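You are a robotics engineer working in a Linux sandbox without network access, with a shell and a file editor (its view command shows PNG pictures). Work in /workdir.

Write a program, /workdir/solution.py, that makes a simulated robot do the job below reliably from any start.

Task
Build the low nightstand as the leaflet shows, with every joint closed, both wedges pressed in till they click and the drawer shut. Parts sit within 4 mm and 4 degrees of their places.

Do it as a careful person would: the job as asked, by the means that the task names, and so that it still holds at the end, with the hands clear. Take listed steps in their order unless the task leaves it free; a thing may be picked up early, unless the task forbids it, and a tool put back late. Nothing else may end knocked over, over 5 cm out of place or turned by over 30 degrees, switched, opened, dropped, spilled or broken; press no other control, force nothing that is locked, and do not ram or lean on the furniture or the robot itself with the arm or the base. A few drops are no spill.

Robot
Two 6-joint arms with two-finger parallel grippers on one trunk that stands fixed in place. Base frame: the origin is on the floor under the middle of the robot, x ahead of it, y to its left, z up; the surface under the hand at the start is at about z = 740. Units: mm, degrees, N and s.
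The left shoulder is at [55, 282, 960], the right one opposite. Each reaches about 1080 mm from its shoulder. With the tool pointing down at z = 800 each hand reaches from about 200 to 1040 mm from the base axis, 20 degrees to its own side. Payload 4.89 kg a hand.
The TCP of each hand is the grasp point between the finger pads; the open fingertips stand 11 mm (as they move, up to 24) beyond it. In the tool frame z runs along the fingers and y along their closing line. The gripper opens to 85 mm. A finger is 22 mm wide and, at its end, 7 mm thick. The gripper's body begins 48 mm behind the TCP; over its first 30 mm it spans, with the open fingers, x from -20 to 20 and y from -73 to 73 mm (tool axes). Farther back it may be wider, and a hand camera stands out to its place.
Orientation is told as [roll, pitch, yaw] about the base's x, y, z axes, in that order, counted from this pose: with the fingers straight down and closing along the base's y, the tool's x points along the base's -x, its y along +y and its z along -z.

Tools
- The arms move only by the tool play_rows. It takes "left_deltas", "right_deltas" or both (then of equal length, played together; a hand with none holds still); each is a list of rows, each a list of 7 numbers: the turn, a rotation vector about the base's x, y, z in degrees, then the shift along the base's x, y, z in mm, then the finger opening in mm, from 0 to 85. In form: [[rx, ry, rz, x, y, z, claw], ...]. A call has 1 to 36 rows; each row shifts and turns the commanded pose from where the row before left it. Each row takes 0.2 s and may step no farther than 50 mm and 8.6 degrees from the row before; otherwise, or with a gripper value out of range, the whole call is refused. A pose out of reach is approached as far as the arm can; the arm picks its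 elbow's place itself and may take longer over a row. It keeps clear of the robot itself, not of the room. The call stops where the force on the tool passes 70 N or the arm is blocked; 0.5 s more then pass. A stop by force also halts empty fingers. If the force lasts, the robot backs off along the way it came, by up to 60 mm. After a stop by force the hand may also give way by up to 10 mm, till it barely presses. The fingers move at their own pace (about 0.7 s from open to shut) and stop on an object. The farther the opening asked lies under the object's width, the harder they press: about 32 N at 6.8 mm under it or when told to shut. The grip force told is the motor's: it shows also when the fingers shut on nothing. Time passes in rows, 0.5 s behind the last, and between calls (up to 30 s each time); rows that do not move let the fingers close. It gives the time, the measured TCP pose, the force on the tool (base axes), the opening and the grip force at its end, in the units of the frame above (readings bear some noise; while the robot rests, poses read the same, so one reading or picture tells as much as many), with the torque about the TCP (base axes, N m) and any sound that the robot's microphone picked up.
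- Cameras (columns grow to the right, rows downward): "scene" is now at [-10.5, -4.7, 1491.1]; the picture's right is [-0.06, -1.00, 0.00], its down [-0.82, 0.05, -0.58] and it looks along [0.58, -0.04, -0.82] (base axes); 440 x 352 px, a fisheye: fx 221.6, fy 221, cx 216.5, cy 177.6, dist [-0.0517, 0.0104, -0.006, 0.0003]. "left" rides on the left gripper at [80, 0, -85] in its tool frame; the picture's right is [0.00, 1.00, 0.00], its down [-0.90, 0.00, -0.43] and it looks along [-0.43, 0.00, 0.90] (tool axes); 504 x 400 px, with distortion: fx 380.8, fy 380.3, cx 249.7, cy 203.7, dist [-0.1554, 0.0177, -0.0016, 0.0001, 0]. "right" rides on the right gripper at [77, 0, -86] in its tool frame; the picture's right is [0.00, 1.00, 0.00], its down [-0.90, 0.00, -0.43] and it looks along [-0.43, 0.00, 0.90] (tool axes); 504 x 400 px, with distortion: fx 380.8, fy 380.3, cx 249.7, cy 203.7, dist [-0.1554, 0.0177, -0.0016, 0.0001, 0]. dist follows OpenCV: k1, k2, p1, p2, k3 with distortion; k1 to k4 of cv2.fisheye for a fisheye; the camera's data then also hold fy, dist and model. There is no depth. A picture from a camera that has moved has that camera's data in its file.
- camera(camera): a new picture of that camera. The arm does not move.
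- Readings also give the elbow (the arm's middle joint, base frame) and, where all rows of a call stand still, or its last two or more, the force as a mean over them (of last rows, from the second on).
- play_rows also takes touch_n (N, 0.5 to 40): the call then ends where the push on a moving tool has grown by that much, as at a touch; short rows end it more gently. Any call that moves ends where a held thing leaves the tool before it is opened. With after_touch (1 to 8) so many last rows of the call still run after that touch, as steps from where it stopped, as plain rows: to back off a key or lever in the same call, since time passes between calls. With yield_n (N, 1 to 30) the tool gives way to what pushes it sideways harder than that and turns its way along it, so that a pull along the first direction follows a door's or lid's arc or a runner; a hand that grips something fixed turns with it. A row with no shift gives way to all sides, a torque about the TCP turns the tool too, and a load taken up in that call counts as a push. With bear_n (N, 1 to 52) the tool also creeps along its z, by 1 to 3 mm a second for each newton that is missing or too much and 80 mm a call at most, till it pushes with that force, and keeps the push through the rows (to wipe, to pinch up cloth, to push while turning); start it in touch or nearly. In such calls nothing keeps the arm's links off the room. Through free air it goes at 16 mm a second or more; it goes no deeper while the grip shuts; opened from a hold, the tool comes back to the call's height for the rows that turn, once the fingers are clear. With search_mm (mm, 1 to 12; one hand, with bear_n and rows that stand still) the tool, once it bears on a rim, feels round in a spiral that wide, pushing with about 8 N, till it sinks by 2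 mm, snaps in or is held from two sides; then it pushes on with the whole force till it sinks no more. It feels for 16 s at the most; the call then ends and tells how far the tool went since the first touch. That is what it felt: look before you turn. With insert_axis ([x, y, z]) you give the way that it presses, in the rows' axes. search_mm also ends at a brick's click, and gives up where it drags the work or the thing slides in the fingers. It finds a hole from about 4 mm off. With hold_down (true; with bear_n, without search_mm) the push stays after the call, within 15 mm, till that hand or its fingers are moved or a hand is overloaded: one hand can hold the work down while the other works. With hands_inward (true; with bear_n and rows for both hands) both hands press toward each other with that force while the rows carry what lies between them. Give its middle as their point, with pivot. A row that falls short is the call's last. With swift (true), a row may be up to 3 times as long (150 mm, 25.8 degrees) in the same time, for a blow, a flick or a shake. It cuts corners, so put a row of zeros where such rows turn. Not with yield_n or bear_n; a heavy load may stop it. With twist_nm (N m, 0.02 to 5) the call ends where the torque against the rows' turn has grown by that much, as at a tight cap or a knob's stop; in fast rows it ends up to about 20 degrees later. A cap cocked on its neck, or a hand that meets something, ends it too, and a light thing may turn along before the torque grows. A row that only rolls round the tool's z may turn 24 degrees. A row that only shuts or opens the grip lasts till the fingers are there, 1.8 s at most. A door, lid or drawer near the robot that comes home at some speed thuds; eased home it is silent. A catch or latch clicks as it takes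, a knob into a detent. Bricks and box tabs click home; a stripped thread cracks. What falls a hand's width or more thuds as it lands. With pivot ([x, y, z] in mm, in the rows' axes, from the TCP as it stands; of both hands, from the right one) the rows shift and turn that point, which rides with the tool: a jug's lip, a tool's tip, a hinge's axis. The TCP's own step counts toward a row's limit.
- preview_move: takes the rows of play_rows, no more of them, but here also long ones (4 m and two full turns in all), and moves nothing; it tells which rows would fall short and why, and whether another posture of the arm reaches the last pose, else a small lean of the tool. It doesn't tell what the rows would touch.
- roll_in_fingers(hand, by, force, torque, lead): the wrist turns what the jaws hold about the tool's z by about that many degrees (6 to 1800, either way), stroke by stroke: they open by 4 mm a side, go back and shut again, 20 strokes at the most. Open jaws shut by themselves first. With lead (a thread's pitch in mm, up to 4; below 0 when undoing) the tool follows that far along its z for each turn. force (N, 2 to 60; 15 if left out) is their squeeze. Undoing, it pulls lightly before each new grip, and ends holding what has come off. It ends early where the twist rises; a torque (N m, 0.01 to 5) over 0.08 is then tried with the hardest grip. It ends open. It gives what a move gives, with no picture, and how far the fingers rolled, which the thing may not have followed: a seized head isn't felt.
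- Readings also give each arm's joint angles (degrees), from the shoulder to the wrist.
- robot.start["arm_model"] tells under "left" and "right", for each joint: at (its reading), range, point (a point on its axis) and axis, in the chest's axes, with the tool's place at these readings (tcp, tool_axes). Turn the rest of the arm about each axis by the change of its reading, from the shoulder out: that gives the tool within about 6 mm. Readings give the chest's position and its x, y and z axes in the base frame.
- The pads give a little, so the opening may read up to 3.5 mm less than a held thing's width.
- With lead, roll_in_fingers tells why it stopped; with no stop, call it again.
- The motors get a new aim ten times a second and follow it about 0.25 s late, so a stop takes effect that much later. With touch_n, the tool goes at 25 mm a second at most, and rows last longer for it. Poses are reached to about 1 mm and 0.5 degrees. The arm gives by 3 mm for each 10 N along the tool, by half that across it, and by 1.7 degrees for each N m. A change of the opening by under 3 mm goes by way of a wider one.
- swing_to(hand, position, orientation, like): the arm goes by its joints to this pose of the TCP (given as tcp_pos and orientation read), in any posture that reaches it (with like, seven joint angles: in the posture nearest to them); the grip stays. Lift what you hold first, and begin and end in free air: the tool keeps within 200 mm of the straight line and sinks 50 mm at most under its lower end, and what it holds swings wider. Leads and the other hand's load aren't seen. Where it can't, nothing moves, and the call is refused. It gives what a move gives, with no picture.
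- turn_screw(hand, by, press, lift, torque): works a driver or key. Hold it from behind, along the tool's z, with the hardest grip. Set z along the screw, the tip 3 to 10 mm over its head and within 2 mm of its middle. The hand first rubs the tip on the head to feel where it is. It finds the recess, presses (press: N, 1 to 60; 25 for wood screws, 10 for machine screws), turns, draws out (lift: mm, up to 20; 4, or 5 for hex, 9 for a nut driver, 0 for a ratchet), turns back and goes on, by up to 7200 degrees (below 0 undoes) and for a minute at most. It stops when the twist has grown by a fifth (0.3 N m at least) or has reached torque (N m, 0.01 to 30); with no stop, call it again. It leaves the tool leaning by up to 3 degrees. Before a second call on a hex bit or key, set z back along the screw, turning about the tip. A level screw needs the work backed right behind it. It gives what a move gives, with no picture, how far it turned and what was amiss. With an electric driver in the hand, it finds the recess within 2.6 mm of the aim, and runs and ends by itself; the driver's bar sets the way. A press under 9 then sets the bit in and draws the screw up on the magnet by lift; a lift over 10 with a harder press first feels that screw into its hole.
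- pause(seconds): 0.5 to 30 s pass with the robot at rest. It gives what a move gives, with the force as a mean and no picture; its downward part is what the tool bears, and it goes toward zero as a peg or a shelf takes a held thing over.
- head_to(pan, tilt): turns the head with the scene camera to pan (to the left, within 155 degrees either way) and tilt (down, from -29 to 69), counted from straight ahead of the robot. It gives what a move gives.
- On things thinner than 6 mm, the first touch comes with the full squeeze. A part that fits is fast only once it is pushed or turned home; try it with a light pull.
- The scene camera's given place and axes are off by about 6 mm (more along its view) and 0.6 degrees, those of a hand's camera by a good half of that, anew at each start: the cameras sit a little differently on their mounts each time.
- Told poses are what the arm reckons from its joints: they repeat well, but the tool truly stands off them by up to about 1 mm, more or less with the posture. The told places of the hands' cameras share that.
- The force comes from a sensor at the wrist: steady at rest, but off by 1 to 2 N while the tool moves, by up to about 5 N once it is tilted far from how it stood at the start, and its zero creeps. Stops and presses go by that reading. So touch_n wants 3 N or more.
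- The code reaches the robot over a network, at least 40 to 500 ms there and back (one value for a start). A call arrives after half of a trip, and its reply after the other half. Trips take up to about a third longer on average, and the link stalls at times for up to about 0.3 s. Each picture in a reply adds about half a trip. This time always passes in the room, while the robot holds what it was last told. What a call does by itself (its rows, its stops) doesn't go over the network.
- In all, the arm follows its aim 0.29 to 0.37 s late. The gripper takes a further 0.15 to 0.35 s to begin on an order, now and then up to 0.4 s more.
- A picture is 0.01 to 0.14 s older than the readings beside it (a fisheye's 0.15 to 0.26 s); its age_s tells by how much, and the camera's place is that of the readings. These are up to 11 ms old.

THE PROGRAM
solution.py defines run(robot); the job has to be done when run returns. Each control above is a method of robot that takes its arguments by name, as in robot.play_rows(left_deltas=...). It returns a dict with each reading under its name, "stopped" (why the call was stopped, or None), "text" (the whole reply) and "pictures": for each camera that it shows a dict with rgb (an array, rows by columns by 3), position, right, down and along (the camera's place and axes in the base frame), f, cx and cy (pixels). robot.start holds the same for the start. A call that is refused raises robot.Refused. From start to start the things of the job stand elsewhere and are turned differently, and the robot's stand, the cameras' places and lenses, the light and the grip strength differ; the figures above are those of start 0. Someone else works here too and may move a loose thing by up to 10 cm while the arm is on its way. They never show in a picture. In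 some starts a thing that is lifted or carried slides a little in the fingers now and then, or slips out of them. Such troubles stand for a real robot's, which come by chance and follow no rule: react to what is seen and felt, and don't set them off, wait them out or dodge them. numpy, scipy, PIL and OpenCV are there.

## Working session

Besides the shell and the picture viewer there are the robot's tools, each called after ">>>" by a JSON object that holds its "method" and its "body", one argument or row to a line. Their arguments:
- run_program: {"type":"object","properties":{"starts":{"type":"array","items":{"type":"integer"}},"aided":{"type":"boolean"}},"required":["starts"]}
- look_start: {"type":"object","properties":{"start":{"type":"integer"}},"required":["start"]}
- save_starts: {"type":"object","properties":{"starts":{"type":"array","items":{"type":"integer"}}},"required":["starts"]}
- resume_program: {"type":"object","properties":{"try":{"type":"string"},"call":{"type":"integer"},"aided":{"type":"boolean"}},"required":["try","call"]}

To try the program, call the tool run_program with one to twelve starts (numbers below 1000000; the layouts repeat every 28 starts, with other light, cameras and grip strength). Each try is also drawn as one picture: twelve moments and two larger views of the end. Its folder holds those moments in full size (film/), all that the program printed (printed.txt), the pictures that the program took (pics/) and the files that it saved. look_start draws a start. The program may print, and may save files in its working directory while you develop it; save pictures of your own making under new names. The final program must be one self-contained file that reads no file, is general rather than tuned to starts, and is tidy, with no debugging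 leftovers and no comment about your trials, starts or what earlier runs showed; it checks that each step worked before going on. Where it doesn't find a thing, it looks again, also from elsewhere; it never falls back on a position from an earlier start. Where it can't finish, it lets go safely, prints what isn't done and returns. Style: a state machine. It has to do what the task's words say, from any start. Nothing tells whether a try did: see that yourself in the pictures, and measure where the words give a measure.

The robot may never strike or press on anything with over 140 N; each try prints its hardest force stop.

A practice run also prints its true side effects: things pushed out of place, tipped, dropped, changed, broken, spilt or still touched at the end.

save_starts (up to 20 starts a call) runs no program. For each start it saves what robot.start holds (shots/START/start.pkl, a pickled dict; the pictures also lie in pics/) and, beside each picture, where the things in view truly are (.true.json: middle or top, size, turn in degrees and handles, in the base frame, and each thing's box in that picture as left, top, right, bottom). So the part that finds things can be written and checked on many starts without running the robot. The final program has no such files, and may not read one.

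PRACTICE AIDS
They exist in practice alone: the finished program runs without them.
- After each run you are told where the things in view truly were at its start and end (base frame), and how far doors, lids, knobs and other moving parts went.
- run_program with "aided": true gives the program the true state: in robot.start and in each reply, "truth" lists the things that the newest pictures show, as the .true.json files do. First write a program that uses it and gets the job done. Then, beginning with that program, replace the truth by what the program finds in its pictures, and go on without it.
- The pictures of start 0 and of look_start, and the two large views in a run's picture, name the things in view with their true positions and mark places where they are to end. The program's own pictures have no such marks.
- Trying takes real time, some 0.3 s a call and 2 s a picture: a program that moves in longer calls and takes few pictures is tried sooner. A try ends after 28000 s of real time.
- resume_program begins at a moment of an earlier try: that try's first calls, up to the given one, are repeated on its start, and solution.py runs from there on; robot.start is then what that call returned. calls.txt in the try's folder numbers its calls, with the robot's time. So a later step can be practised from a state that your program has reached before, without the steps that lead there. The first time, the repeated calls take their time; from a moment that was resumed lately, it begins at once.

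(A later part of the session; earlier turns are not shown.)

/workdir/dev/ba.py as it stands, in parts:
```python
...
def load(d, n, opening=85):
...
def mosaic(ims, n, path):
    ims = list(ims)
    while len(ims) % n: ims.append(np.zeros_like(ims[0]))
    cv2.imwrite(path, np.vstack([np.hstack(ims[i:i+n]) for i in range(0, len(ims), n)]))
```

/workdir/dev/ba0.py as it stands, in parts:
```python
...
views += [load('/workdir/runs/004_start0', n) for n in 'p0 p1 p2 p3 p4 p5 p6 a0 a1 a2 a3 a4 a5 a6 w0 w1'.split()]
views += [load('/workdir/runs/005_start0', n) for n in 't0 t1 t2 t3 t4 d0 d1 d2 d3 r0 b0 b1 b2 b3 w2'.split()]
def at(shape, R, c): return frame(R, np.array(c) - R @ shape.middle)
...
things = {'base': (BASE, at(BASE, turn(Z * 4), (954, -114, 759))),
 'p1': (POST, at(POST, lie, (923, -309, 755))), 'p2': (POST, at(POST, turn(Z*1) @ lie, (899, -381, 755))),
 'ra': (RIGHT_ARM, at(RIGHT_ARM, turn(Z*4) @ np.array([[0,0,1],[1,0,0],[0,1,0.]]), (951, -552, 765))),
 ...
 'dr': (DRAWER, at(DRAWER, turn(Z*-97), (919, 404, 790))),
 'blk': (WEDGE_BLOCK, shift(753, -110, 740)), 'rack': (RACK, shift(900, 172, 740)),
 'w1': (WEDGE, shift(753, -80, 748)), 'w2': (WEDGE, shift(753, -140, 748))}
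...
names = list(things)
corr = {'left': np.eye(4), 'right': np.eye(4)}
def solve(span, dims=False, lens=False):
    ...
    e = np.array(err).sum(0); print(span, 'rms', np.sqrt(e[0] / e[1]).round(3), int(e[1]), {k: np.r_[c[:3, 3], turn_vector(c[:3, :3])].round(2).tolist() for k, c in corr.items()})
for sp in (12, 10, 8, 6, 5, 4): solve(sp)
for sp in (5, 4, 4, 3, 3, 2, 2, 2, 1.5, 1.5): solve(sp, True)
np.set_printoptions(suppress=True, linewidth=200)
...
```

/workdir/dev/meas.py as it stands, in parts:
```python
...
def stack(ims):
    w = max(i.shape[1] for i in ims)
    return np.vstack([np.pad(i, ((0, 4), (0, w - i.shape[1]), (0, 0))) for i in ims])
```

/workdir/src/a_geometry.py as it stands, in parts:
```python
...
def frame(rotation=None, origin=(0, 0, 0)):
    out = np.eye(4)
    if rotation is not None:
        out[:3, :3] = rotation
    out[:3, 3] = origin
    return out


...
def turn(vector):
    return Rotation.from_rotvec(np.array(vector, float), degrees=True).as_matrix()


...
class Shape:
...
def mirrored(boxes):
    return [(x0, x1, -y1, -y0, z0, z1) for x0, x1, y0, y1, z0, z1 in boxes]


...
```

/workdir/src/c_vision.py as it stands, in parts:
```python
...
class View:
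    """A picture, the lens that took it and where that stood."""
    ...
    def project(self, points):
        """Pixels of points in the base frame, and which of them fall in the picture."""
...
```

```bash
cd /workdir; grep -v -E '^(left_|chest|head)' runs/006_start0/printed.txt | cut -c1-700
```

```text
right goal [ 850 -200  950] at [ 849.7 -200.2  950.2] [-0.2, -19.8, 0.0] [6.9, 39.5, 0.0, 72.0, 131.1, 92.6, 6.5] t 1.8
zero 2.8 [849.7, -200.4, 950.0] [-0.1, -19.9, 0.0] F [-0.7, 0.5, 0.5] [-0.03, -0.07, -0.01] 0.0 None
zero 3.8 [849.7, -200.4, 950.0] [-0.1, -19.9, 0.0] F [-0.6, 1.1, 0.7] [-0.12, -0.05, -0.05] 0.0 None
zero 4.9 [849.7, -200.4, 950.0] [-0.1, -19.9, 0.0] F [-0.5, 0.7, 1.0] [-0.06, -0.03, -0.03] 0.0 None
+y.2 5.9 [849.7, -200.4, 950.0] [-0.1, -19.9, 0.0] F [-0.5, 0.1, 0.9] [0.01, -0.03, 0.0] 0.0 None
+y.2 6.9 [849.9, -199.4, 950.0] [-0.1, -19.9, 0.0] F [-0.5, 0.2, 1.1] [0.0, -0.02, -0.02] 0.0 None
+y.2 7.9 [849.9, -199.4, 950.0] [-0.1, -19.9, 0.0] F [-0.3, 0.6, 0.8] [-0.05, -0.01, -0.04] 0.0 None
+y.2 8.9 [849.9, -199.4, 950.0] [-0.1, -19.9, 0.0] F [-0.7, 0.5, 0.8] [-0.04, -0.06, -0.04] 0.0 None
+y.2 9.9 [849.9, -199.4, 950.0] [-0.1, -19.9, 0.0] F [-0.8, 0.4, 0.6] [-0.03, -0.07, -0.02] 0.0 None
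-y.2 11.0 [849.9, -199.4, 950.0] [-0.1, -19.9, 0.0] F [-0.6, 0.8, 1.0] [-0.07, -0.03, -0.04] 0.0 None
-y.2 12.1 [849.9, -199.4, 950.0] [-0.1, -19.9, 0.0] F [-0.4, 0.5, 0.9] [-0.04, -0.02, -0.03] 0.0 None
-y.2 13.1 [849.9, -199.4, 950.0] [-0.1, -19.9, 0.0] F [-0.9, 0.4, 0.6] [-0.03, -0.09, -0.04] 0.0 None
-y.2 14.1 [849.9, -199.4, 950.0] [-0.1, -19.9, 0.0] F [-0.8, 0.8, 0.8] [-0.08, -0.08, -0.06] 0.0 None
-y.2 15.1 [849.9, -199.4, 950.0] [-0.1, -19.9, 0.0] F [-0.7, 0.6, 0.4] [-0.05, -0.08, -0.04] 0.0 None
+x.3 16.1 [849.9, -199.4, 950.0] [-0.1, -19.9, 0.0] F [-0.8, 0.8, 0.8] [-0.07, -0.07, -0.04] 0.0 None
+x.3 17.1 [851.0, -200.7, 949.9] [-0.1, -19.9, 0.0] F [-0.6, 1.0, 0.5] [-0.1, -0.06, -0.05] 0.0 None
+x.3 18.2 [851.0, -200.6, 950.0] [-0.1, -19.9, 0.0] F [-0.7, 0.9, 0.9] [-0.08, -0.06, -0.04] 0.0 None
+x.3 19.2 [851.0, -200.6, 950.0] [-0.1, -19.9, 0.0] F [-0.4, 0.6, 0.8] [-0.04, -0.03, -0.03] 0.0 None
-x.3 20.2 [851.0, -200.6, 950.0] [-0.1, -19.9, 0.0] F [-0.4, 0.6, 0.9] [-0.05, -0.03, -0.02] 0.0 None
-x.3 21.2 [851.0, -200.6, 950.0] [-0.1, -19.9, 0.0] F [-0.3, 0.9, 1.0] [-0.09, -0.01, -0.04] 0.0 None
-x.3 22.2 [851.0, -200.6, 950.0] [-0.1, -19.9, 0.0] F [-0.5, 0.9, 1.3] [-0.08, -0.02, -0.04] 0.0 None
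-x.3 23.3 [849.8, -200.3, 950.1] [-0.1, -20.0, 0.0] F [-0.5, 0.8, 1.4] [-0.07, -0.01, -0.04] 0.0 None
+rx.2 24.3 [849.8, -200.3, 950.1] [-0.1, -19.9, 0.0] F [-0.5, 0.7, 1.1] [-0.06, -0.02, -0.03] 0.0 None
+rx.2 25.3 [849.8, -200.5, 950.1] [0.4, -20.0, -0.2] F [-0.6, 0.8, 0.9] [-0.07, -0.05, -0.04] 0.0 None
+rx.2 26.3 [849.7, -200.4, 950.1] [0.4, -20.0, -0.2] F [-0.8, 0.7, 1.0] [-0.06, -0.07, -0.03] 0.0 None
-rx.2 27.4 [849.7, -200.4, 950.1] [0.4, -20.0, -0.2] F [-0.9, 0.6, 0.9] [-0.04, -0.09, -0.03] 0.0 None
-rx.2 28.4 [849.8, -200.4, 950.1] [0.4, -20.0, -0.2] F [-0.9, 0.3, 0.8] [-0.01, -0.1, -0.01] 0.0 None
-rx.2 29.4 [849.7, -200.4, 950.1] [-0.1, -19.9, 0.0] F [-1.3, 0.5, 1.2] [-0.02, -0.13, -0.03] 0.0 None
down 30.8 [849.7, -200.4, 919.9] [-0.1, -19.9, 0.0] F [0.3, 1.2, 1.3] [-0.14, 0.09, -0.05] 0.0 None
up 32.2 [849.9, -199.9, 949.8] [-0.1, -19.9, 0.0] F [0.0, 0.4, 1.1] [-0.01, 0.03, -0.04] 0.0 None
down 33.7 [850.0, -199.9, 919.9] [-0.1, -19.9, 0.0] F [-0.3, 0.6, 0.9] [-0.04, 0.01, -0.03] 0.0 None
up 35.1 [850.0, -199.9, 950.4] [-0.1, -19.9, 0.0] F [-1.0, 1.8, 0.1] [-0.19, -0.14, -0.08] 0.0 None
down slow 37.9 [850.0, -200.1, 940.3] [-0.1, -19.9, 0.0] F [-0.1, 0.5, 1.5] [-0.02, 0.05, -0.02] 0.0 None
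down still 41.3 [850.1, -200.2, 930.1] [-0.1, -19.9, 0.0] F [-1.2, 0.5, 1.5] [-0.04, -0.09, -0.02] 0.0 None
pause 42.9 [850.1, -200.2, 930.2] [-0.1, -19.9, 0.0] F [-1.2, 0.6, 1.1] [-0.04, -0.12, -0.03] 0.0 None
time: 42.9
right_tcp_pos: [850.1, -200.2, 930.2]
right_orientation: [-0.1, -19.9, 0.0]
right_wrist_force: [-1.2, 0.6, 1.1]
right_mean force: [-1.32, 0.51, 1.43]
right_moment: [-0.04, -0.12, -0.03]
right_width: 0.0
right_grip_force: 26.2
right_joint angles: [6.9, 40.6, 0.0, 73.4, 133.7, 92.5, 6.5]
right_elbow: [333.9, -380.0, 1283.0]
right goal [ 790 -230  850] at [ 790.  -229.7  850.5] [0.0, -20.2, 0.0] [4.9, 38.5, 0.0, 91.1, 149.6, 91.7, 4.6] t 44.4
right goal [ 800 -230  775] at [ 800.1 -230.3  774.5] [-0.1, -20.0, 0.0] [4.8, 46.4, 0.0, 90.3, 156.7, 91.7, 4.5] t 45.6
pre 45.6 [800.1, -230.3, 774.5] [-0.1, -20.0, 0.0] F [-0.9, 0.6, 1.5] [-0.03, -0.07, -0.04] 0.0 None
touch 47.6 [818.7, -230.5, 774.1] [-0.1, -20.1, 0.0] F [0.1, 1.4, 1.3] [-0.14, 0.06, -0.07] 0.0 stopped in row 7 (right hand): the force on the tool changed by as much as was asked; the commanded pose now lies on the row's line, as far along as the tool got
time: 47.6
right_tcp_pos: [818.7, -230.5, 774.1]
right_orientation: [-0.1, -20.1, 0.0]
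right_wrist_force: [0.1, 1.4, 1.3]
right_moment: [-0.14, 0.06, -0.07]
right_width: 0.0
right_grip_force: 25.3
right_joint angles: [4.7, 48.2, 0.0, 86.6, 154.8, 91.7, 4.4]
right_elbow: [375.2, -387.1, 1243.1]
right joints allow a turn about the tool's z of: [170.0, -180.0]
stopped in row 7 (right hand): the force on the tool changed by as much as was asked; the commanded pose now lies on the row's line, as far along as the tool got
push 49.4 [827.4, -230.3, 774.3] [-0.1, -19.9, 0.0] F [-4.3, 1.0, 0.8] [-0.1, 0.01, -0.05] 0.0 None
push 51.2 [836.8, -230.3, 775.2] [-0.1, -19.9, 0.0] F [-7.3, 1.1, 3.4] [-0.14, -0.05, -0.04] 0.0 None
push 53.1 [847.1, -230.6, 774.2] [-0.1, -19.9, 0.0] F [-4.9, 0.4, 1.3] [-0.08, 0.08, -0.03] 0.0 None
push 54.6 [849.1, -230.3, 774.8] [-0.1, -19.9, 0.0] F [-0.1, 0.9, 1.2] [-0.09, 0.04, -0.05] 0.0 stopped in row 4 (right hand): the force on the tool changed by as much as was asked; the commanded pose now lies on the row's line, as far along as the tool got
back 55.8 [828.3, -230.5, 774.8] [-0.1, -19.9, 0.0] F [-0.2, 0.4, 0.6] [-0.02, 0.01, -0.02] 0.0 None
right goal [ 790 -200  950] at [ 789.9 -200.   948.8] [-0.1, -19.9, 0.0] [7.5, 32.3, 0.0, 84.5, 136.5, 92.6, 7.0] t 57.7
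right goal [ 713 -110  850] at [ 713.3 -109.5  850.6] [0.1, -20.0, 0.0] [16.6, 35.7, 0.0, 95.9, 150.8, 95.6, 15.7] t 59.3
right goal [ 705 -110  770] at [ 705.4 -110.1  769.7] [0.3, -20.0, -0.1] [16.7, 42.9, 0.0, 98.6, 160.8, 95.4, 15.9] t 60.5
pre 60.5 [705.4, -110.1, 769.7] [0.3, -20.0, -0.1] F [0.1, 0.2, 0.9] [0.01, 0.06, -0.02] 0.0 None
touch 62.7 [714.8, -110.4, 769.7] [0.3, -19.9, -0.1] F [-1.6, 0.2, 1.4] [0.02, -0.04, 0.0] 0.0 stopped in row 8 (right hand): the force on the tool changed by as much as was asked; the commanded pose now lies on the row's line, as far along as the tool got
right goal [ 700 -110  850] at [ 699.9 -109.7  849.9] [-0.2, -20.2, 0.0] [17.1, 34.5, 0.0, 98.2, 152.1, 95.9, 16.1] t 63.9
right goal [ 750 -150 1000] at [ 750.  -150.5 1000.1] [-0.1, -19.8, 0.1] [12.3, 27.0, 0.0, 84.6, 131.0, 94.2, 11.5] t 65.5
[{'name': 'nightstand base', 'centre': [975.0, -108.0, 759.0], 'size': [300.0, 250.0, 38.0], 'yaw': -81.0, 'tilt': 0, 'foot_top_z': [740.0, 778.0]}, {'name': 'walnut wedge', 'centre': [753.0, -80.0, 765.0], 'size': [19.0, 6.0, 34.0], 'yaw': -90.0, 'tilt': 0, 'foot_top_z': [748.0, 782.0]}, {'name': 'walnut wedge', 'centre': [753.0, -140.0, 765.0], 'size': [19.0, 6.0, 34.0], 'yaw': -90.0, 'tilt': 0, 'foot_top_z': [748.0, 782.0]}]
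Traceback (most recent call last):
  File "solution.py", line 80, in run
    r = robot.swing_to(hand='right', position=[750, -250, 1000], orientation=[180, -90, 0], like=[0, 20, 0, 80, 10, -90, 0])
Refused: it found no way there; nothing moved
```

```bash
cd /workdir; ls . src dev runs; cat > /tmp/m.py <<'EOF'
import sys; sys.path.insert(0,'/workdir/dev')
exec(open('/workdir/dev/ba.py').read())
from scipy.optimize import least_squares
def hit(v,px,z):
    r=least_squares(lambda p:v.project(np.array([[p[0],p[1],z]]))[0][0]-px,[900,0]); return r.x.round()
s0=pickle.load(open('/workdir/shots/0/start.pkl','rb'))
for h in('left','right'):
    m=s0['arm_model'][h]; print(h,{k:np.round(m[k],3).tolist() for k in ('at','range')})
d='/workdir/runs/004_start0'
v=load(d,'a2'); v.pose=v.told@frame(turn([.29,-.22,.37]),[.64,3.54,-.28])
def px(x,y,sc,ox,oy): return np.array([503-(x-ox)/sc,399-(y-oy)/sc])
print('table front right corner',hit(v,px(1597,343,1.1,1108,0),740), hit(v,px(1108,347,1.1,1108,0),740))
v=load('/workdir/runs/005_start0','d3'); v.pose=v.told@frame(turn([-.29,.18,.07]),[1.65,6.17,4.41])
print('table front left corner',hit(v,px(1105,1132,1.05,1058,840),740))
v=load('/workdir/runs/003_start0','arms'); print('leaflet right',hit(v,px(1280,116,1.5,756,0),740))
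v=load('/workdir/runs/003_start0','base'); print('leaflet left',hit(v,px(444,38,1.5,0,0),740))
ims=[]
for s in range(20):
    st=pickle.load(open(f'/workdir/shots/{s}/start.pkl','rb')); v=View(st['pictures']['scene'],'scene')
    xs=np.arange(1500,650,-4.);ys=np.arange(600,-800,-4.)
    P=np.stack(np.broadcast_arrays(xs[:,None],ys[None],740.),-1)
    uv=v.project(P)[0].astype(np.float32)
    im=cv2.remap(np.ascontiguousarray(v.rgb[...,::-1]),uv[...,0],uv[...,1],cv2.INTER_CUBIC)
    for x in (1100,1200): cv2.line(im,(0,(1500-x)//4),(350,(1500-x)//4),(0,255,255),1)
    ims.append(im)
mosaic(ims,4,'/tmp/a.png')
EOF
python3 /tmp/m.py
```

```text
.:
dev
pics
runs
shots
solution.py
src
start0

dev:
ba.py
ba0.py
lib0.py
meas.py
pk.py
up.py
x1.py

runs:
002_start1
003_start0
004_start0
005_start0
006_start0

src:
a_geometry.py
b_parts.py
c_vision.py
left {'at': [1.9, -2.06, 0.0, 99.61, 97.54, 89.96, 1.93], 'range': [[-170.0, 170.0], [-95.0, 112.0], [0.0, 0.0], [2.0, 164.0], [-66.0, 273.0], [-170.0, 170.0], [-175.0, 175.0]]}
right {'at': [-3.61, 20.17, 0.0, 85.9, 106.12, 90.03, -3.65], 'range': [[-170.0, 170.0], [-95.0, 112.0], [0.0, 0.0], [2.0, 164.0], [-66.0, 273.0], [-170.0, 170.0], [-175.0, 175.0]]}
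table front right corner [ 691. -740.] [ 687. -366.]
table front left corner [690. 553.]
leaflet right [1147. -583.]
leaflet left [1258. -176.]
```

View /tmp/a.png

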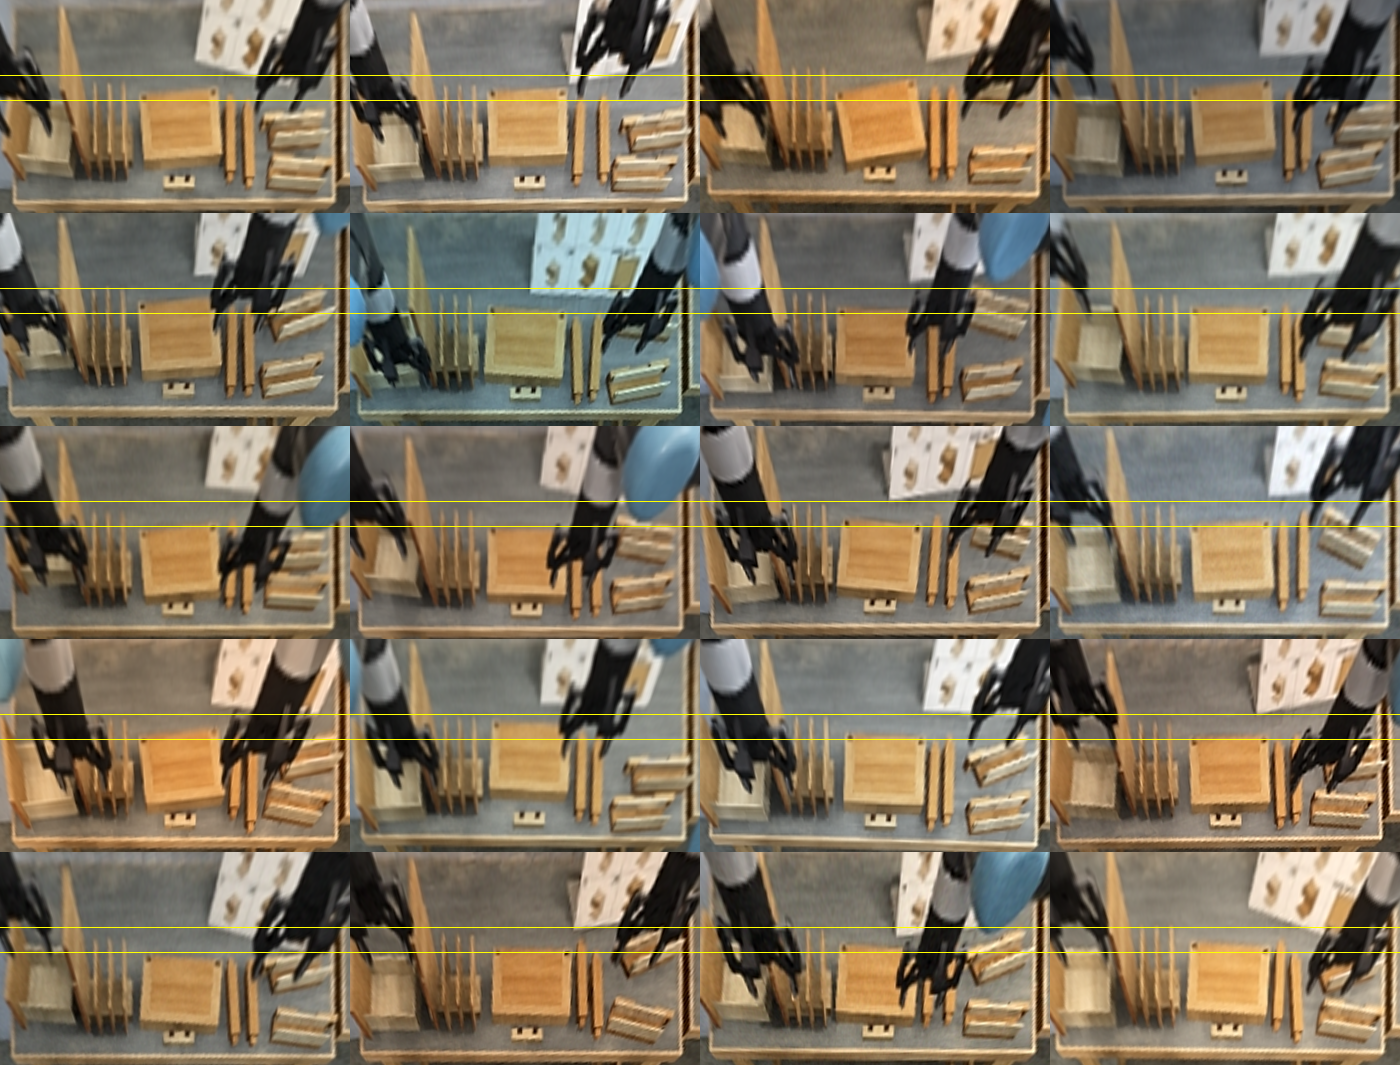

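```bash
cd /workdir && cat > src/b_parts.py <<'EOF'
# ---------------------------------------------------------------------------
# The parts, each in the axes of the finished nightstand: x to its back, y to its left, z up
# ---------------------------------------------------------------------------
BASE = Shape([(-125, 125, -150, 150, 0, 38)],
             [(102, 118, 123, 143, 3, 38), (102, 118, -143, -123, 3, 38)])
POST = Shape([(-15, 15, -17, 17, 0, 270), (-8, 8, -10, 10, -34, 298)],
             [(-4.4, 4.4, 10, 17, 0, 270), (-2.3, 2.3, -10, 10, 282, 298)])
BOARD = Shape([(-4, 4, -121.5, 121.5, 0, 90)])
ARM_SOLIDS = [(-216, 15, -17, 17, 0, 28), (-216, -15.2, -17, -1, -80, 0), (-211, -20, -1, 27, -10, 0),
              (-215, -20, -1, 33, -80, -73), (-215, -20, -1, 17.5, -73, -60)]
ARM_CUTS = [(-8.2, 8.2, -10.3, 10.3, 0, 28), (-140, -60, 9, 17, 0, 28)]
RIGHT_ARM = Shape(ARM_SOLIDS, ARM_CUTS)
LEFT_ARM = Shape(mirrored(ARM_SOLIDS), mirrored(ARM_CUTS))
WEDGE = Shape([(-3, 3, -9.5, 9.5, 0, 34)])
PANEL = Shape([(-114.5, 114.5, -114.5, 114.5, 0, 14), (-37, 37, -122.5, 122.5, 0, 14)])
DRAWER = Shape([(-18, 0, -150, 150, 0, 99.5), (0, 195, -112.8, 112.8, 0, 52)], [(0, 187, -104.5, 104.5, 5, 52)])
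WEDGE_BLOCK = Shape([(-20, 20, -60, 60, 0, 20)])
RACK = Shape([(-60, 60, -100, 100, 0, 27)],
             [(-60, 60, y - 4.5, y + 4.5, 6, 27) for y in (-75, -25, 25)] + [(-60, 60, 67.5, 82.5, 6, 27)])
EOF
sed -i "s/'blk': (WEDGE_BLOCK, shift(753, -110, 740)), 'rack': (RACK, shift(900, 172, 740))/'blk': (WEDGE_BLOCK, shift(752.5, -110, 740)), 'rack': (RACK, shift(909, 172, 740))/; s/(923, -309, 755)/(920.5, -309, 755)/; s/(899, -381, 755)/(897, -381, 755)/; s/corr = {'left': np.eye(4), 'right': np.eye(4)}/corr = {'left': frame(turn([-.29,.18,.07]),[1.65,6.17,4.41]), 'right': frame(turn([.29,-.22,.37]),[.64,3.54,-.28])}/; s/for sp in (12, 10, 8, 6, 5, 4): solve(sp)/for sp in (5, 4, 3): solve(sp)/; s/(5, 4, 4, 3, 3, 2, 2, 2, 1.5, 1.5)/(4, 3, 3, 2, 2, 2, 1.5, 1.5)/; s/'t0 t1 t2 t3 t4 d0 d1 d2 d3 r0/'t0 t1 t2 t3 t4 d0 d1 d2 r0/" dev/ba0.py; OMP_NUM_THREADS=1 python3 dev/ba0.py | tail -52 | cut -c1-200
python3 - <<'EOF'
import sys; sys.path.insert(0,'/workdir/dev')
from meas import *
def crop(d,n,x0,y0,w,h,sc):
    im=np.ascontiguousarray(load(d,n)['rgb'][::-1,::-1,::-1])[y0:y0+h,x0:x0+w]
    return cv2.resize(im,None,fx=sc,fy=sc,interpolation=cv2.INTER_CUBIC)
a='/workdir/runs/005_start0';b='/workdir/runs/004_start0'
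cv2.imwrite('/tmp/a.png',np.vstack([np.hstack([crop(a,'t1',150,150,130,110,4),crop(a,'t1',170,260,130,110,4),crop(a,'t1',290,255,130,110,4)]),np.hstack([crop(b,'w0',130,150,130,110,4),crop(b,'w1',215,190,130,110,4),crop(a,'d1',260,225,130,110,4)])]))
EOF
```

```text
3 rms 0.394 27833 {'left': [1.33, 7.13, 5.23, -0.29, 0.18, 0.08], 'right': [0.6, 3.75, -0.33, 0.29, -0.23, 0.39]}
3 rms 0.387 27800 {'left': [1.35, 7.2, 5.15, -0.29, 0.17, 0.08], 'right': [0.6, 3.84, -0.42, 0.3, -0.24, 0.39]}
2 rms 0.32 27015 {'left': [1.36, 7.22, 5.12, -0.29, 0.17, 0.07], 'right': [0.6, 3.9, -0.49, 0.3, -0.23, 0.39]}
2 rms 0.316 27006 {'left': [1.38, 7.25, 5.08, -0.29, 0.17, 0.07], 'right': [0.6, 3.93, -0.53, 0.3, -0.23, 0.39]}
2 rms 0.315 26993 {'left': [1.39, 7.27, 5.06, -0.29, 0.17, 0.07], 'right': [0.6, 3.94, -0.55, 0.29, -0.23, 0.39]}
1.5 rms 0.277 26220 {'left': [1.38, 7.27, 5.05, -0.29, 0.17, 0.07], 'right': [0.58, 3.94, -0.56, 0.29, -0.23, 0.38]}
1.5 rms 0.274 26219 {'left': [1.38, 7.27, 5.05, -0.29, 0.17, 0.07], 'right': [0.58, 3.94, -0.56, 0.29, -0.23, 0.38]}
base [ 953.6 -115.   759. ] [ 0.  -0.   3.8]
     [-125.   102.2  117.7  125. ]
     [-149.7 -142.7 -123.   122.9  142.7  149.8]
     [ 1.4  3.  38.5]
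p1 [ 921.6 -309.6  755. ] [ 127.2    0.3 -127.2]
     [-15.6  -8.8  -5.5  -3.2   1.2   2.9   7.1  13.6]
     [-17.1 -10.2  10.2  17. ]
     [-33.8   0.2 269.9 282.  297.8]
p2 [ 897.9 -381.   755. ] [ 126.6    1.5 -126.6]
ra [ 950.6 -551.6  765. ] [67.5 71.9 71.9]
     [-216.2 -215.4 -209.7 -140.5  -59.9  -19.8  -15.3   -8.5    8.2   14.8]
     [-15.5  -9.8   0.1  10.   11.1  17.8  20.1  27.4  33.5]
     [-80.1 -72.8 -60.  -10.    0.   27.8]
la [ 780.1 -579.7  765. ] [-66.7  73.2 -73.2]
     [-216.4 -215.4 -209.8 -140.7  -60.1  -18.5  -15.6   -8.3    8.1   14.5]
     [-33.5 -27.3 -19.9 -17.6 -11.   -9.7   0.1   9.3  15.8]
     [-80.1 -72.7 -60.1 -10.1   0.   27.9]
top [899.6 245.6 861. ] [ 69.3  69.2 -69.4]
     [-114.2  -35.4   34.6  113.9]
     [-122.  -114.2  114.1  122.1]
     [-0.1 14.1]
dr [919.2 402.3 790. ] [  0.  -0. -97.]
     [-18.1  -0.1 187.1 195.1]
     [-150.  -112.6 -104.2  104.3  112.9  149.6]
     [ 0.2  4.5 51.8 99.2]
blk [ 752.7 -110.4  750. ] [ 0. -0. -0.]
     [-20.  20.]
     [-59.8  59.8]
     [ 1.2 20.5]
rack [910.3 170.6 753.5] [-0.   0.  -0.1]
     [-59.5  59.5]
     [-98.8 -78.8 -70.7 -29.1 -20.9  20.6  29.1  67.2  82.3  99.2]
     [ 1.7  6.  28.1]
w1 [753.4 -80.2 765. ] [ 0.6 -2.1  0.3]
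     [-3.  3.]
     [-9.4  9.3]
     [ 0.  34.6]
w2 [ 753.3 -140.4  765. ] [-0.4 -2.1  0. ]
b0 [898.7  95.9 791. ] [ 0.1 -0.1 89.9]
     [-4.1  4. ]
     [-121.   121.1]
     [ 1.2 89.6]
b1 [898.8 145.9 791. ] [ 0.1 -0.3 89.9]
b2 [898.8 195.6 791. ] [-0.  -0.1 89.9]
[('base', [0.03, 0.04, 0.31, 0.0, 0.0, 0.01]), ('p0', [-0.21, 0.06, 0.01, 0.0, -0.02, -0.01]), ('p4', [-0.22, -0.04, -0.72, -0.02, -0.0, 0.01]), ('a1', [0.1, 0.25, 0.04, -0.0, 0.0, -0.02]), ('a5', [0.
```

View /tmp/a.png

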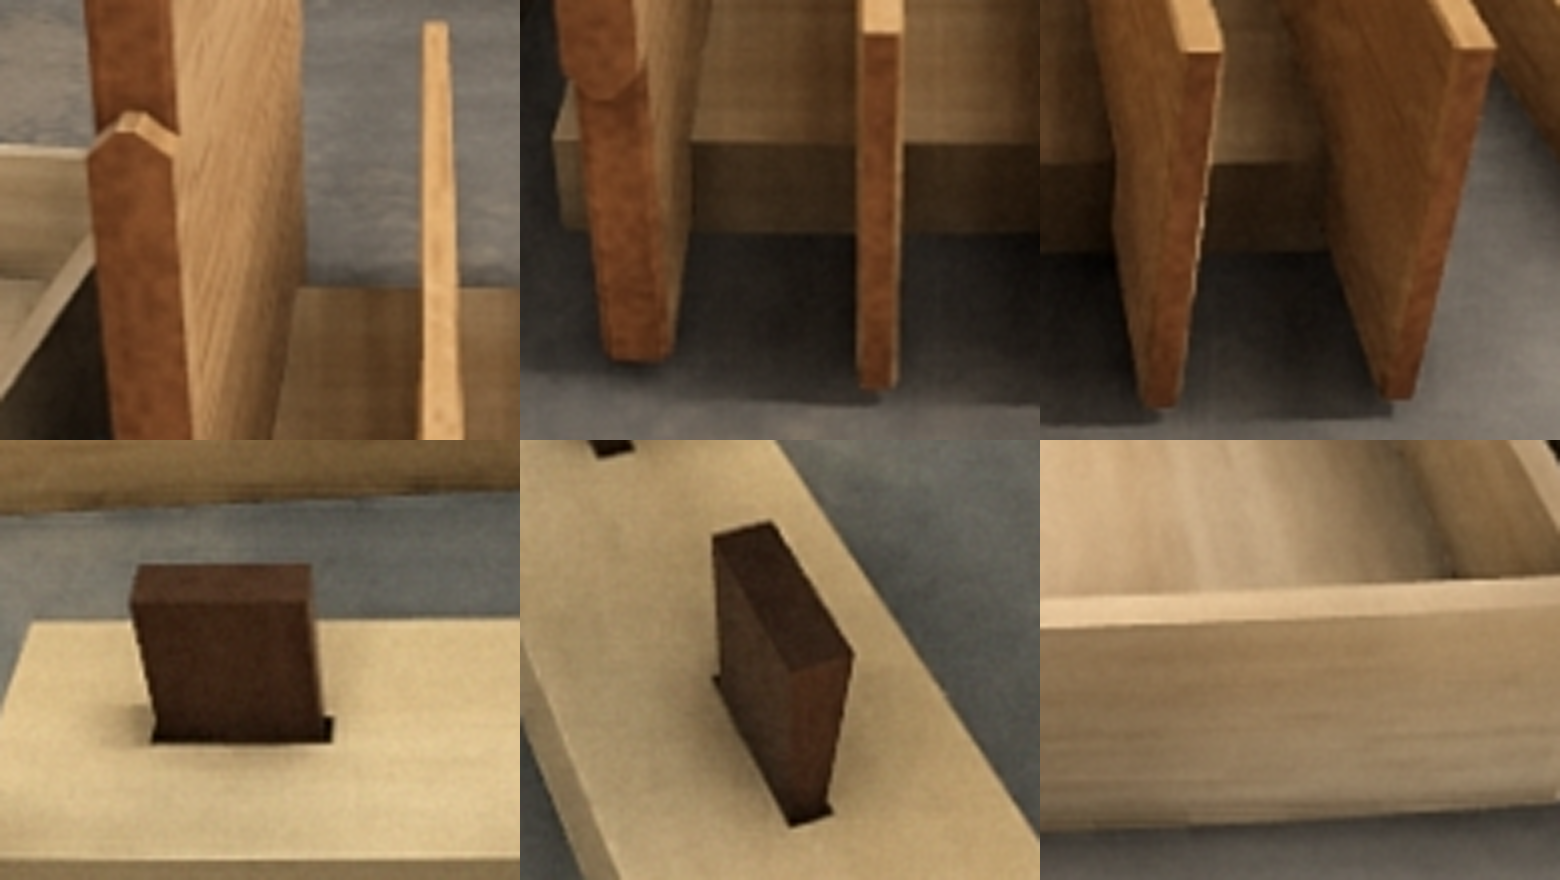

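```bash
cd /workdir; ls -la . src dev runs shots; cat src/a_geometry.py
```

```text
.:
total 40
drwxr-xr-x  8 agent agent 4096 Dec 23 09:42 .
drwxr-xr-x 22 root  root  4096 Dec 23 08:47 ..
drwxr-xr-x  2 agent agent 4096 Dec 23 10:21 dev
drwxr-xr-x  2 agent agent 4096 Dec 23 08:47 pics
drwxr-xr-x  7 agent agent 4096 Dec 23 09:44 runs
drwxr-xr-x 22 agent agent 4096 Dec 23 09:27 shots
-rw-r--r--  1 agent agent 4289 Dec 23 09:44 solution.py
drwxr-xr-x  2 agent agent 4096 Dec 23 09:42 src
drwxr-xr-x  3 agent agent 4096 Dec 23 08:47 start0

dev:
total 40
drwxr-xr-x 2 agent agent 4096 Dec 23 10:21 .
drwxr-xr-x 8 agent agent 4096 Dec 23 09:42 ..
-rw-r--r-- 1 agent agent 1327 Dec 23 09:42 ba.py
-rw-r--r-- 1 agent agent 4757 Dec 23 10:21 ba0.py
-rw-r--r-- 1 agent agent 2030 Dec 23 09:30 lib0.py
-rw-r--r-- 1 agent agent 1778 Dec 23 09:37 meas.py
-rw-r--r-- 1 agent agent  659 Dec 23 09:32 pk.py
-rw-r--r-- 1 agent agent  484 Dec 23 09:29 up.py
-rw-r--r-- 1 agent agent 2259 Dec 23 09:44 x1.py

runs:
total 28
drwxr-xr-x 7 agent agent 4096 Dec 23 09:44 .
drwxr-xr-x 8 agent agent 4096 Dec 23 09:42 ..
drwxr-xr-x 3 agent agent 4096 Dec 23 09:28 002_start1
drwxr-xr-x 4 agent agent 4096 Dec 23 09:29 003_start0
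drwxr-xr-x 4 agent agent 4096 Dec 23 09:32 004_start0
drwxr-xr-x 4 agent agent 4096 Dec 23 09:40 005_start0
drwxr-xr-x 4 agent agent 4096 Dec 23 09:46 006_start0

shots:
total 88
drwxr-xr-x 22 agent agent 4096 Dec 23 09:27 .
drwxr-xr-x  8 agent agent 4096 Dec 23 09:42 ..
drwxr-xr-x  3 agent agent 4096 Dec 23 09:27 0
drwxr-xr-x  3 agent agent 4096 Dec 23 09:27 1
drwxr-xr-x  3 agent agent 4096 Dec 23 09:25 10
drwxr-xr-x  3 agent agent 4096 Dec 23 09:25 11
drwxr-xr-x  3 agent agent 4096 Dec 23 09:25 12
drwxr-xr-x  3 agent agent 4096 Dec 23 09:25 13
drwxr-xr-x  3 agent agent 4096 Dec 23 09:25 14
drwxr-xr-x  3 agent agent 4096 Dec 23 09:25 15
drwxr-xr-x  3 agent agent 4096 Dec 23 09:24 16
drwxr-xr-x  3 agent agent 4096 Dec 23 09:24 17
drwxr-xr-x  3 agent agent 4096 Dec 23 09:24 18
drwxr-xr-x  3 agent agent 4096 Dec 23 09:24 19
drwxr-xr-x  3 agent agent 4096 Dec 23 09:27 2
drwxr-xr-x  3 agent agent 4096 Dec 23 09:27 3
drwxr-xr-x  3 agent agent 4096 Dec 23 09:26 4
drwxr-xr-x  3 agent agent 4096 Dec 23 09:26 5
drwxr-xr-x  3 agent agent 4096 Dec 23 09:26 6
drwxr-xr-x  3 agent agent 4096 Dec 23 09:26 7
drwxr-xr-x  3 agent agent 4096 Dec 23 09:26 8
drwxr-xr-x  3 agent agent 4096 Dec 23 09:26 9

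src:
total 28
drwxr-xr-x 2 agent agent 4096 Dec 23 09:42 .
drwxr-xr-x 8 agent agent 4096 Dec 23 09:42 ..
-rw-r--r-- 1 agent agent 7288 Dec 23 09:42 a_geometry.py
-rw-r--r-- 1 agent agent 1361 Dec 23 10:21 b_parts.py
-rw-r--r-- 1 agent agent 6065 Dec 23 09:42 c_vision.py
import itertools

import cv2
import numpy as np
from scipy.spatial.transform import Rotation

# ---------------------------------------------------------------------------
# Frames (4 x 4 matrices; mm and degrees)
# ---------------------------------------------------------------------------
X, Y, Z = np.eye(3)
TOOL_DOWN = np.diag([-1.0, 1.0, -1.0])
inv = np.linalg.inv
norm = np.linalg.norm


def frame(rotation=None, origin=(0, 0, 0)):
    out = np.eye(4)
    if rotation is not None:
        out[:3, :3] = rotation
    out[:3, 3] = origin
    return out


def shift(x=0.0, y=0.0, z=0.0):
    return frame(None, (x, y, z))


def turn(vector):
    return Rotation.from_rotvec(np.array(vector, float), degrees=True).as_matrix()


def spin(axis, degrees):
    return frame(turn(np.asarray(axis) * degrees))


def turn_vector(rotation):
    return Rotation.from_matrix(rotation).as_rotvec(degrees=True)


def moved(pose, by):
    """The pose shifted along the axes that it is given in."""
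    return frame(pose[:3, :3], pose[:3, 3] + by)


def place(pose, points):
    return np.asarray(points, float) @ pose[:3, :3].T + pose[:3, 3]


def unit(vector):
    return np.asarray(vector, float) / norm(vector)


def wrap(degrees):
    return (degrees + 180.0) % 360.0 - 180.0


def heading(pose):
    return np.degrees(np.arctan2(pose[1, 0], pose[0, 0]))


def gap(a, b):
    """Distance and angle between two poses."""
    return norm(a[:3, 3] - b[:3, 3]), norm(turn_vector(a[:3, :3] @ b[:3, :3].T))


def blend(a, b, share):
    rotation = turn(share * turn_vector(b[:3, :3] @ a[:3, :3].T)) @ a[:3, :3]
    return frame(rotation, a[:3, 3] + share * (b[:3, 3] - a[:3, 3]))


def tool_at(origin, lean=0.0, yaw=0.0, roll=0.0):
    """A tool that points down, is leant forward, then yawed, and is rolled about its own z."""
    return frame(turn(Z * yaw) @ turn(-Y * lean) @ TOOL_DOWN @ turn(Z * roll), origin)


def tool_along(origin, pointing, camera_side):
    """A tool with its fingers along one direction and its camera toward another."""
    z = unit(pointing)
    x = unit(np.asarray(camera_side, float) - z * np.dot(camera_side, z))
    return frame(np.column_stack([x, np.cross(z, x), z]), origin)


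# ---------------------------------------------------------------------------
# Shapes: boxes (x0, x1, y0, y1, z0, z1) with boxes cut out of them
# ---------------------------------------------------------------------------
class Shape:
    def __init__(self, solids, cuts=()):
        solids = np.sort(np.reshape(np.array(solids, float), (-1, 3, 2)), 2)
        cuts = np.sort(np.reshape(np.array(cuts, float), (-1, 3, 2)), 2)
        self.lines = [np.unique(np.concatenate([solids, cuts])[:, a]) for a in range(3)]
        middles = np.stack(np.meshgrid(*[(g[1:] + g[:-1]) / 2 for g in self.lines], indexing="ij"), -1)

        def within(boxes):
            cell = middles[..., None, :]
            return ((cell > boxes[:, :, 0]) & (cell < boxes[:, :, 1])).all(-1).any(-1)

        filled = within(solids) & ~within(cuts)
        self.boxes = self._merge(filled.copy())
        self.edges = self._outline(np.pad(filled, 1))
        self.low, self.high = self.boxes[:, :, 0].min(0), self.boxes[:, :, 1].max(0)
        self.middle = (self.low + self.high) / 2
        self.corners = np.array([c for box in self.boxes for c in itertools.product(*box)])

    def _merge(self, left):
        boxes = []
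        while left.any():
            low = np.argwhere(left)[0]
            high = low + 1
            for axis in (2, 1, 0):
                while high[axis] < left.shape[axis]:
                    high[axis] += 1
                    if not left[tuple(map(slice, low, high))].all():
                        high[axis] -= 1
                        break
            left[tuple(map(slice, low, high))] = False
            boxes.append([(self.lines[a][low[a]], self.lines[a][high[a]]) for a in range(3)])
        return np.array(boxes)

    def _outline(self, filled):
        edges = []
        for a in range(3):
            b, c = (a + 1) % 3, (a + 2) % 3
            cells = np.transpose(filled, (a, b, c)).astype(int)
            around = cells[:, 1:, 1:] + cells[:, :-1, 1:] + cells[:, 1:, :-1] + cells[:, :-1, :-1]
            for j, k in np.ndindex(around.shape[1:]):
                steps = np.diff(around[:, j, k] % 2)
                for first, last in zip(np.flatnonzero(steps > 0), np.flatnonzero(steps < 0)):
                    edge = np.zeros((2, 3))
                    edge[:, a] = self.lines[a][[first, last]]
                    edge[:, b], edge[:, c] = self.lines[b][j], self.lines[c][k]
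                    edges.append(edge)
        return np.array(edges)

    def edge_points(self, spacing, margin=1.0):
        """Points along all edges, with the edges' directions."""
        points, directions = [], []
        for start, end in self.edges:
            length = norm(end - start)
            if length > 2 * margin + 1:
                count = max(1, round((length - 2 * margin) / spacing))
                along = margin + (np.arange(count) + 0.5) * (length - 2 * margin) / count
                points.append(start + np.outer(along / length, end - start))
                directions.append(np.tile((end - start) / length, (count, 1)))
        return np.concatenate(points), np.concatenate(directions)

    def distance(self, points):
        """Distance from points in the shape's frame; below 0 inside."""
        p = points[:, None, :]
        out = np.maximum(self.boxes[:, :, 0] - p, p - self.boxes[:, :, 1])
        return (norm(np.maximum(out, 0), axis=2) + np.minimum(out.max(2), 0)).min(1)

    def hides(self, eye, points):
        """Which points lie behind the shape, seen from the eye (all in the shape's frame)."""
        rays = points - eye
        rays[np.abs(rays) < 1e-9] = 1e-9
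        cuts = (self.boxes - eye[:, None])[None] / rays[:, None, :, None]
        enter = np.minimum(cuts[..., 0], cuts[..., 1]).max(2)
        leave = np.maximum(cuts[..., 0], cuts[..., 1]).min(2)
        length = norm(rays, axis=1)[:, None]
        return (((np.minimum(leave, 1) - enter) * length > 0.05) & (leave > 0)
                & ((1 - enter) * length > 0.6)).any(1)


def mirrored(boxes):
    return [(x0, x1, -y1, -y0, z0, z1) for x0, x1, y0, y1, z0, z1 in boxes]


def tip_reach(opening):
    """How far the fingertips stand beyond the TCP."""
    return float(np.interp(opening, [0, 15, 34, 50, 60, 70, 85], [24.3, 24.1, 22.8, 20.6, 18.6, 16, 11]))


def hand_shape(opening, slack=0.0):
    """The gripper with its camera and wrist flange, in the tool frame."""
    w, tip, s = opening / 2, tip_reach(opening), slack
    finger = [(-11 - s, 11 + s, w - s, w + 7 + s, tip - 38, tip + s),
              (-11 - s, 11 + s, w + 7, w + 14 + s, tip - 38, tip - 6 + s),
              (-15 - s, 15 + s, w + 2 - s, w + 22 + s, tip - 50, tip - 29 + s),
              (-20 - s, 20 + s, w + 2 - s, w + 34 + s, tip - 66, tip - 42 + s),
              (-20 - s, 20 + s, 0.4 * w, 60 + 0.35 * w + s, -95, tip - 66 + s)]
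    body = [(-20, 20, -40, 40, -95, -48), (-38, 38, -38, 38, -200, -95), (-58, -35, -20, 20, -118, -76)]
    return Shape(finger + mirrored(finger) + body)


CAMERA_SHAPE = Shape([(66, 102, -20, 20, -118, -80), (38, 66, -10, 10, -128, -100)])
```

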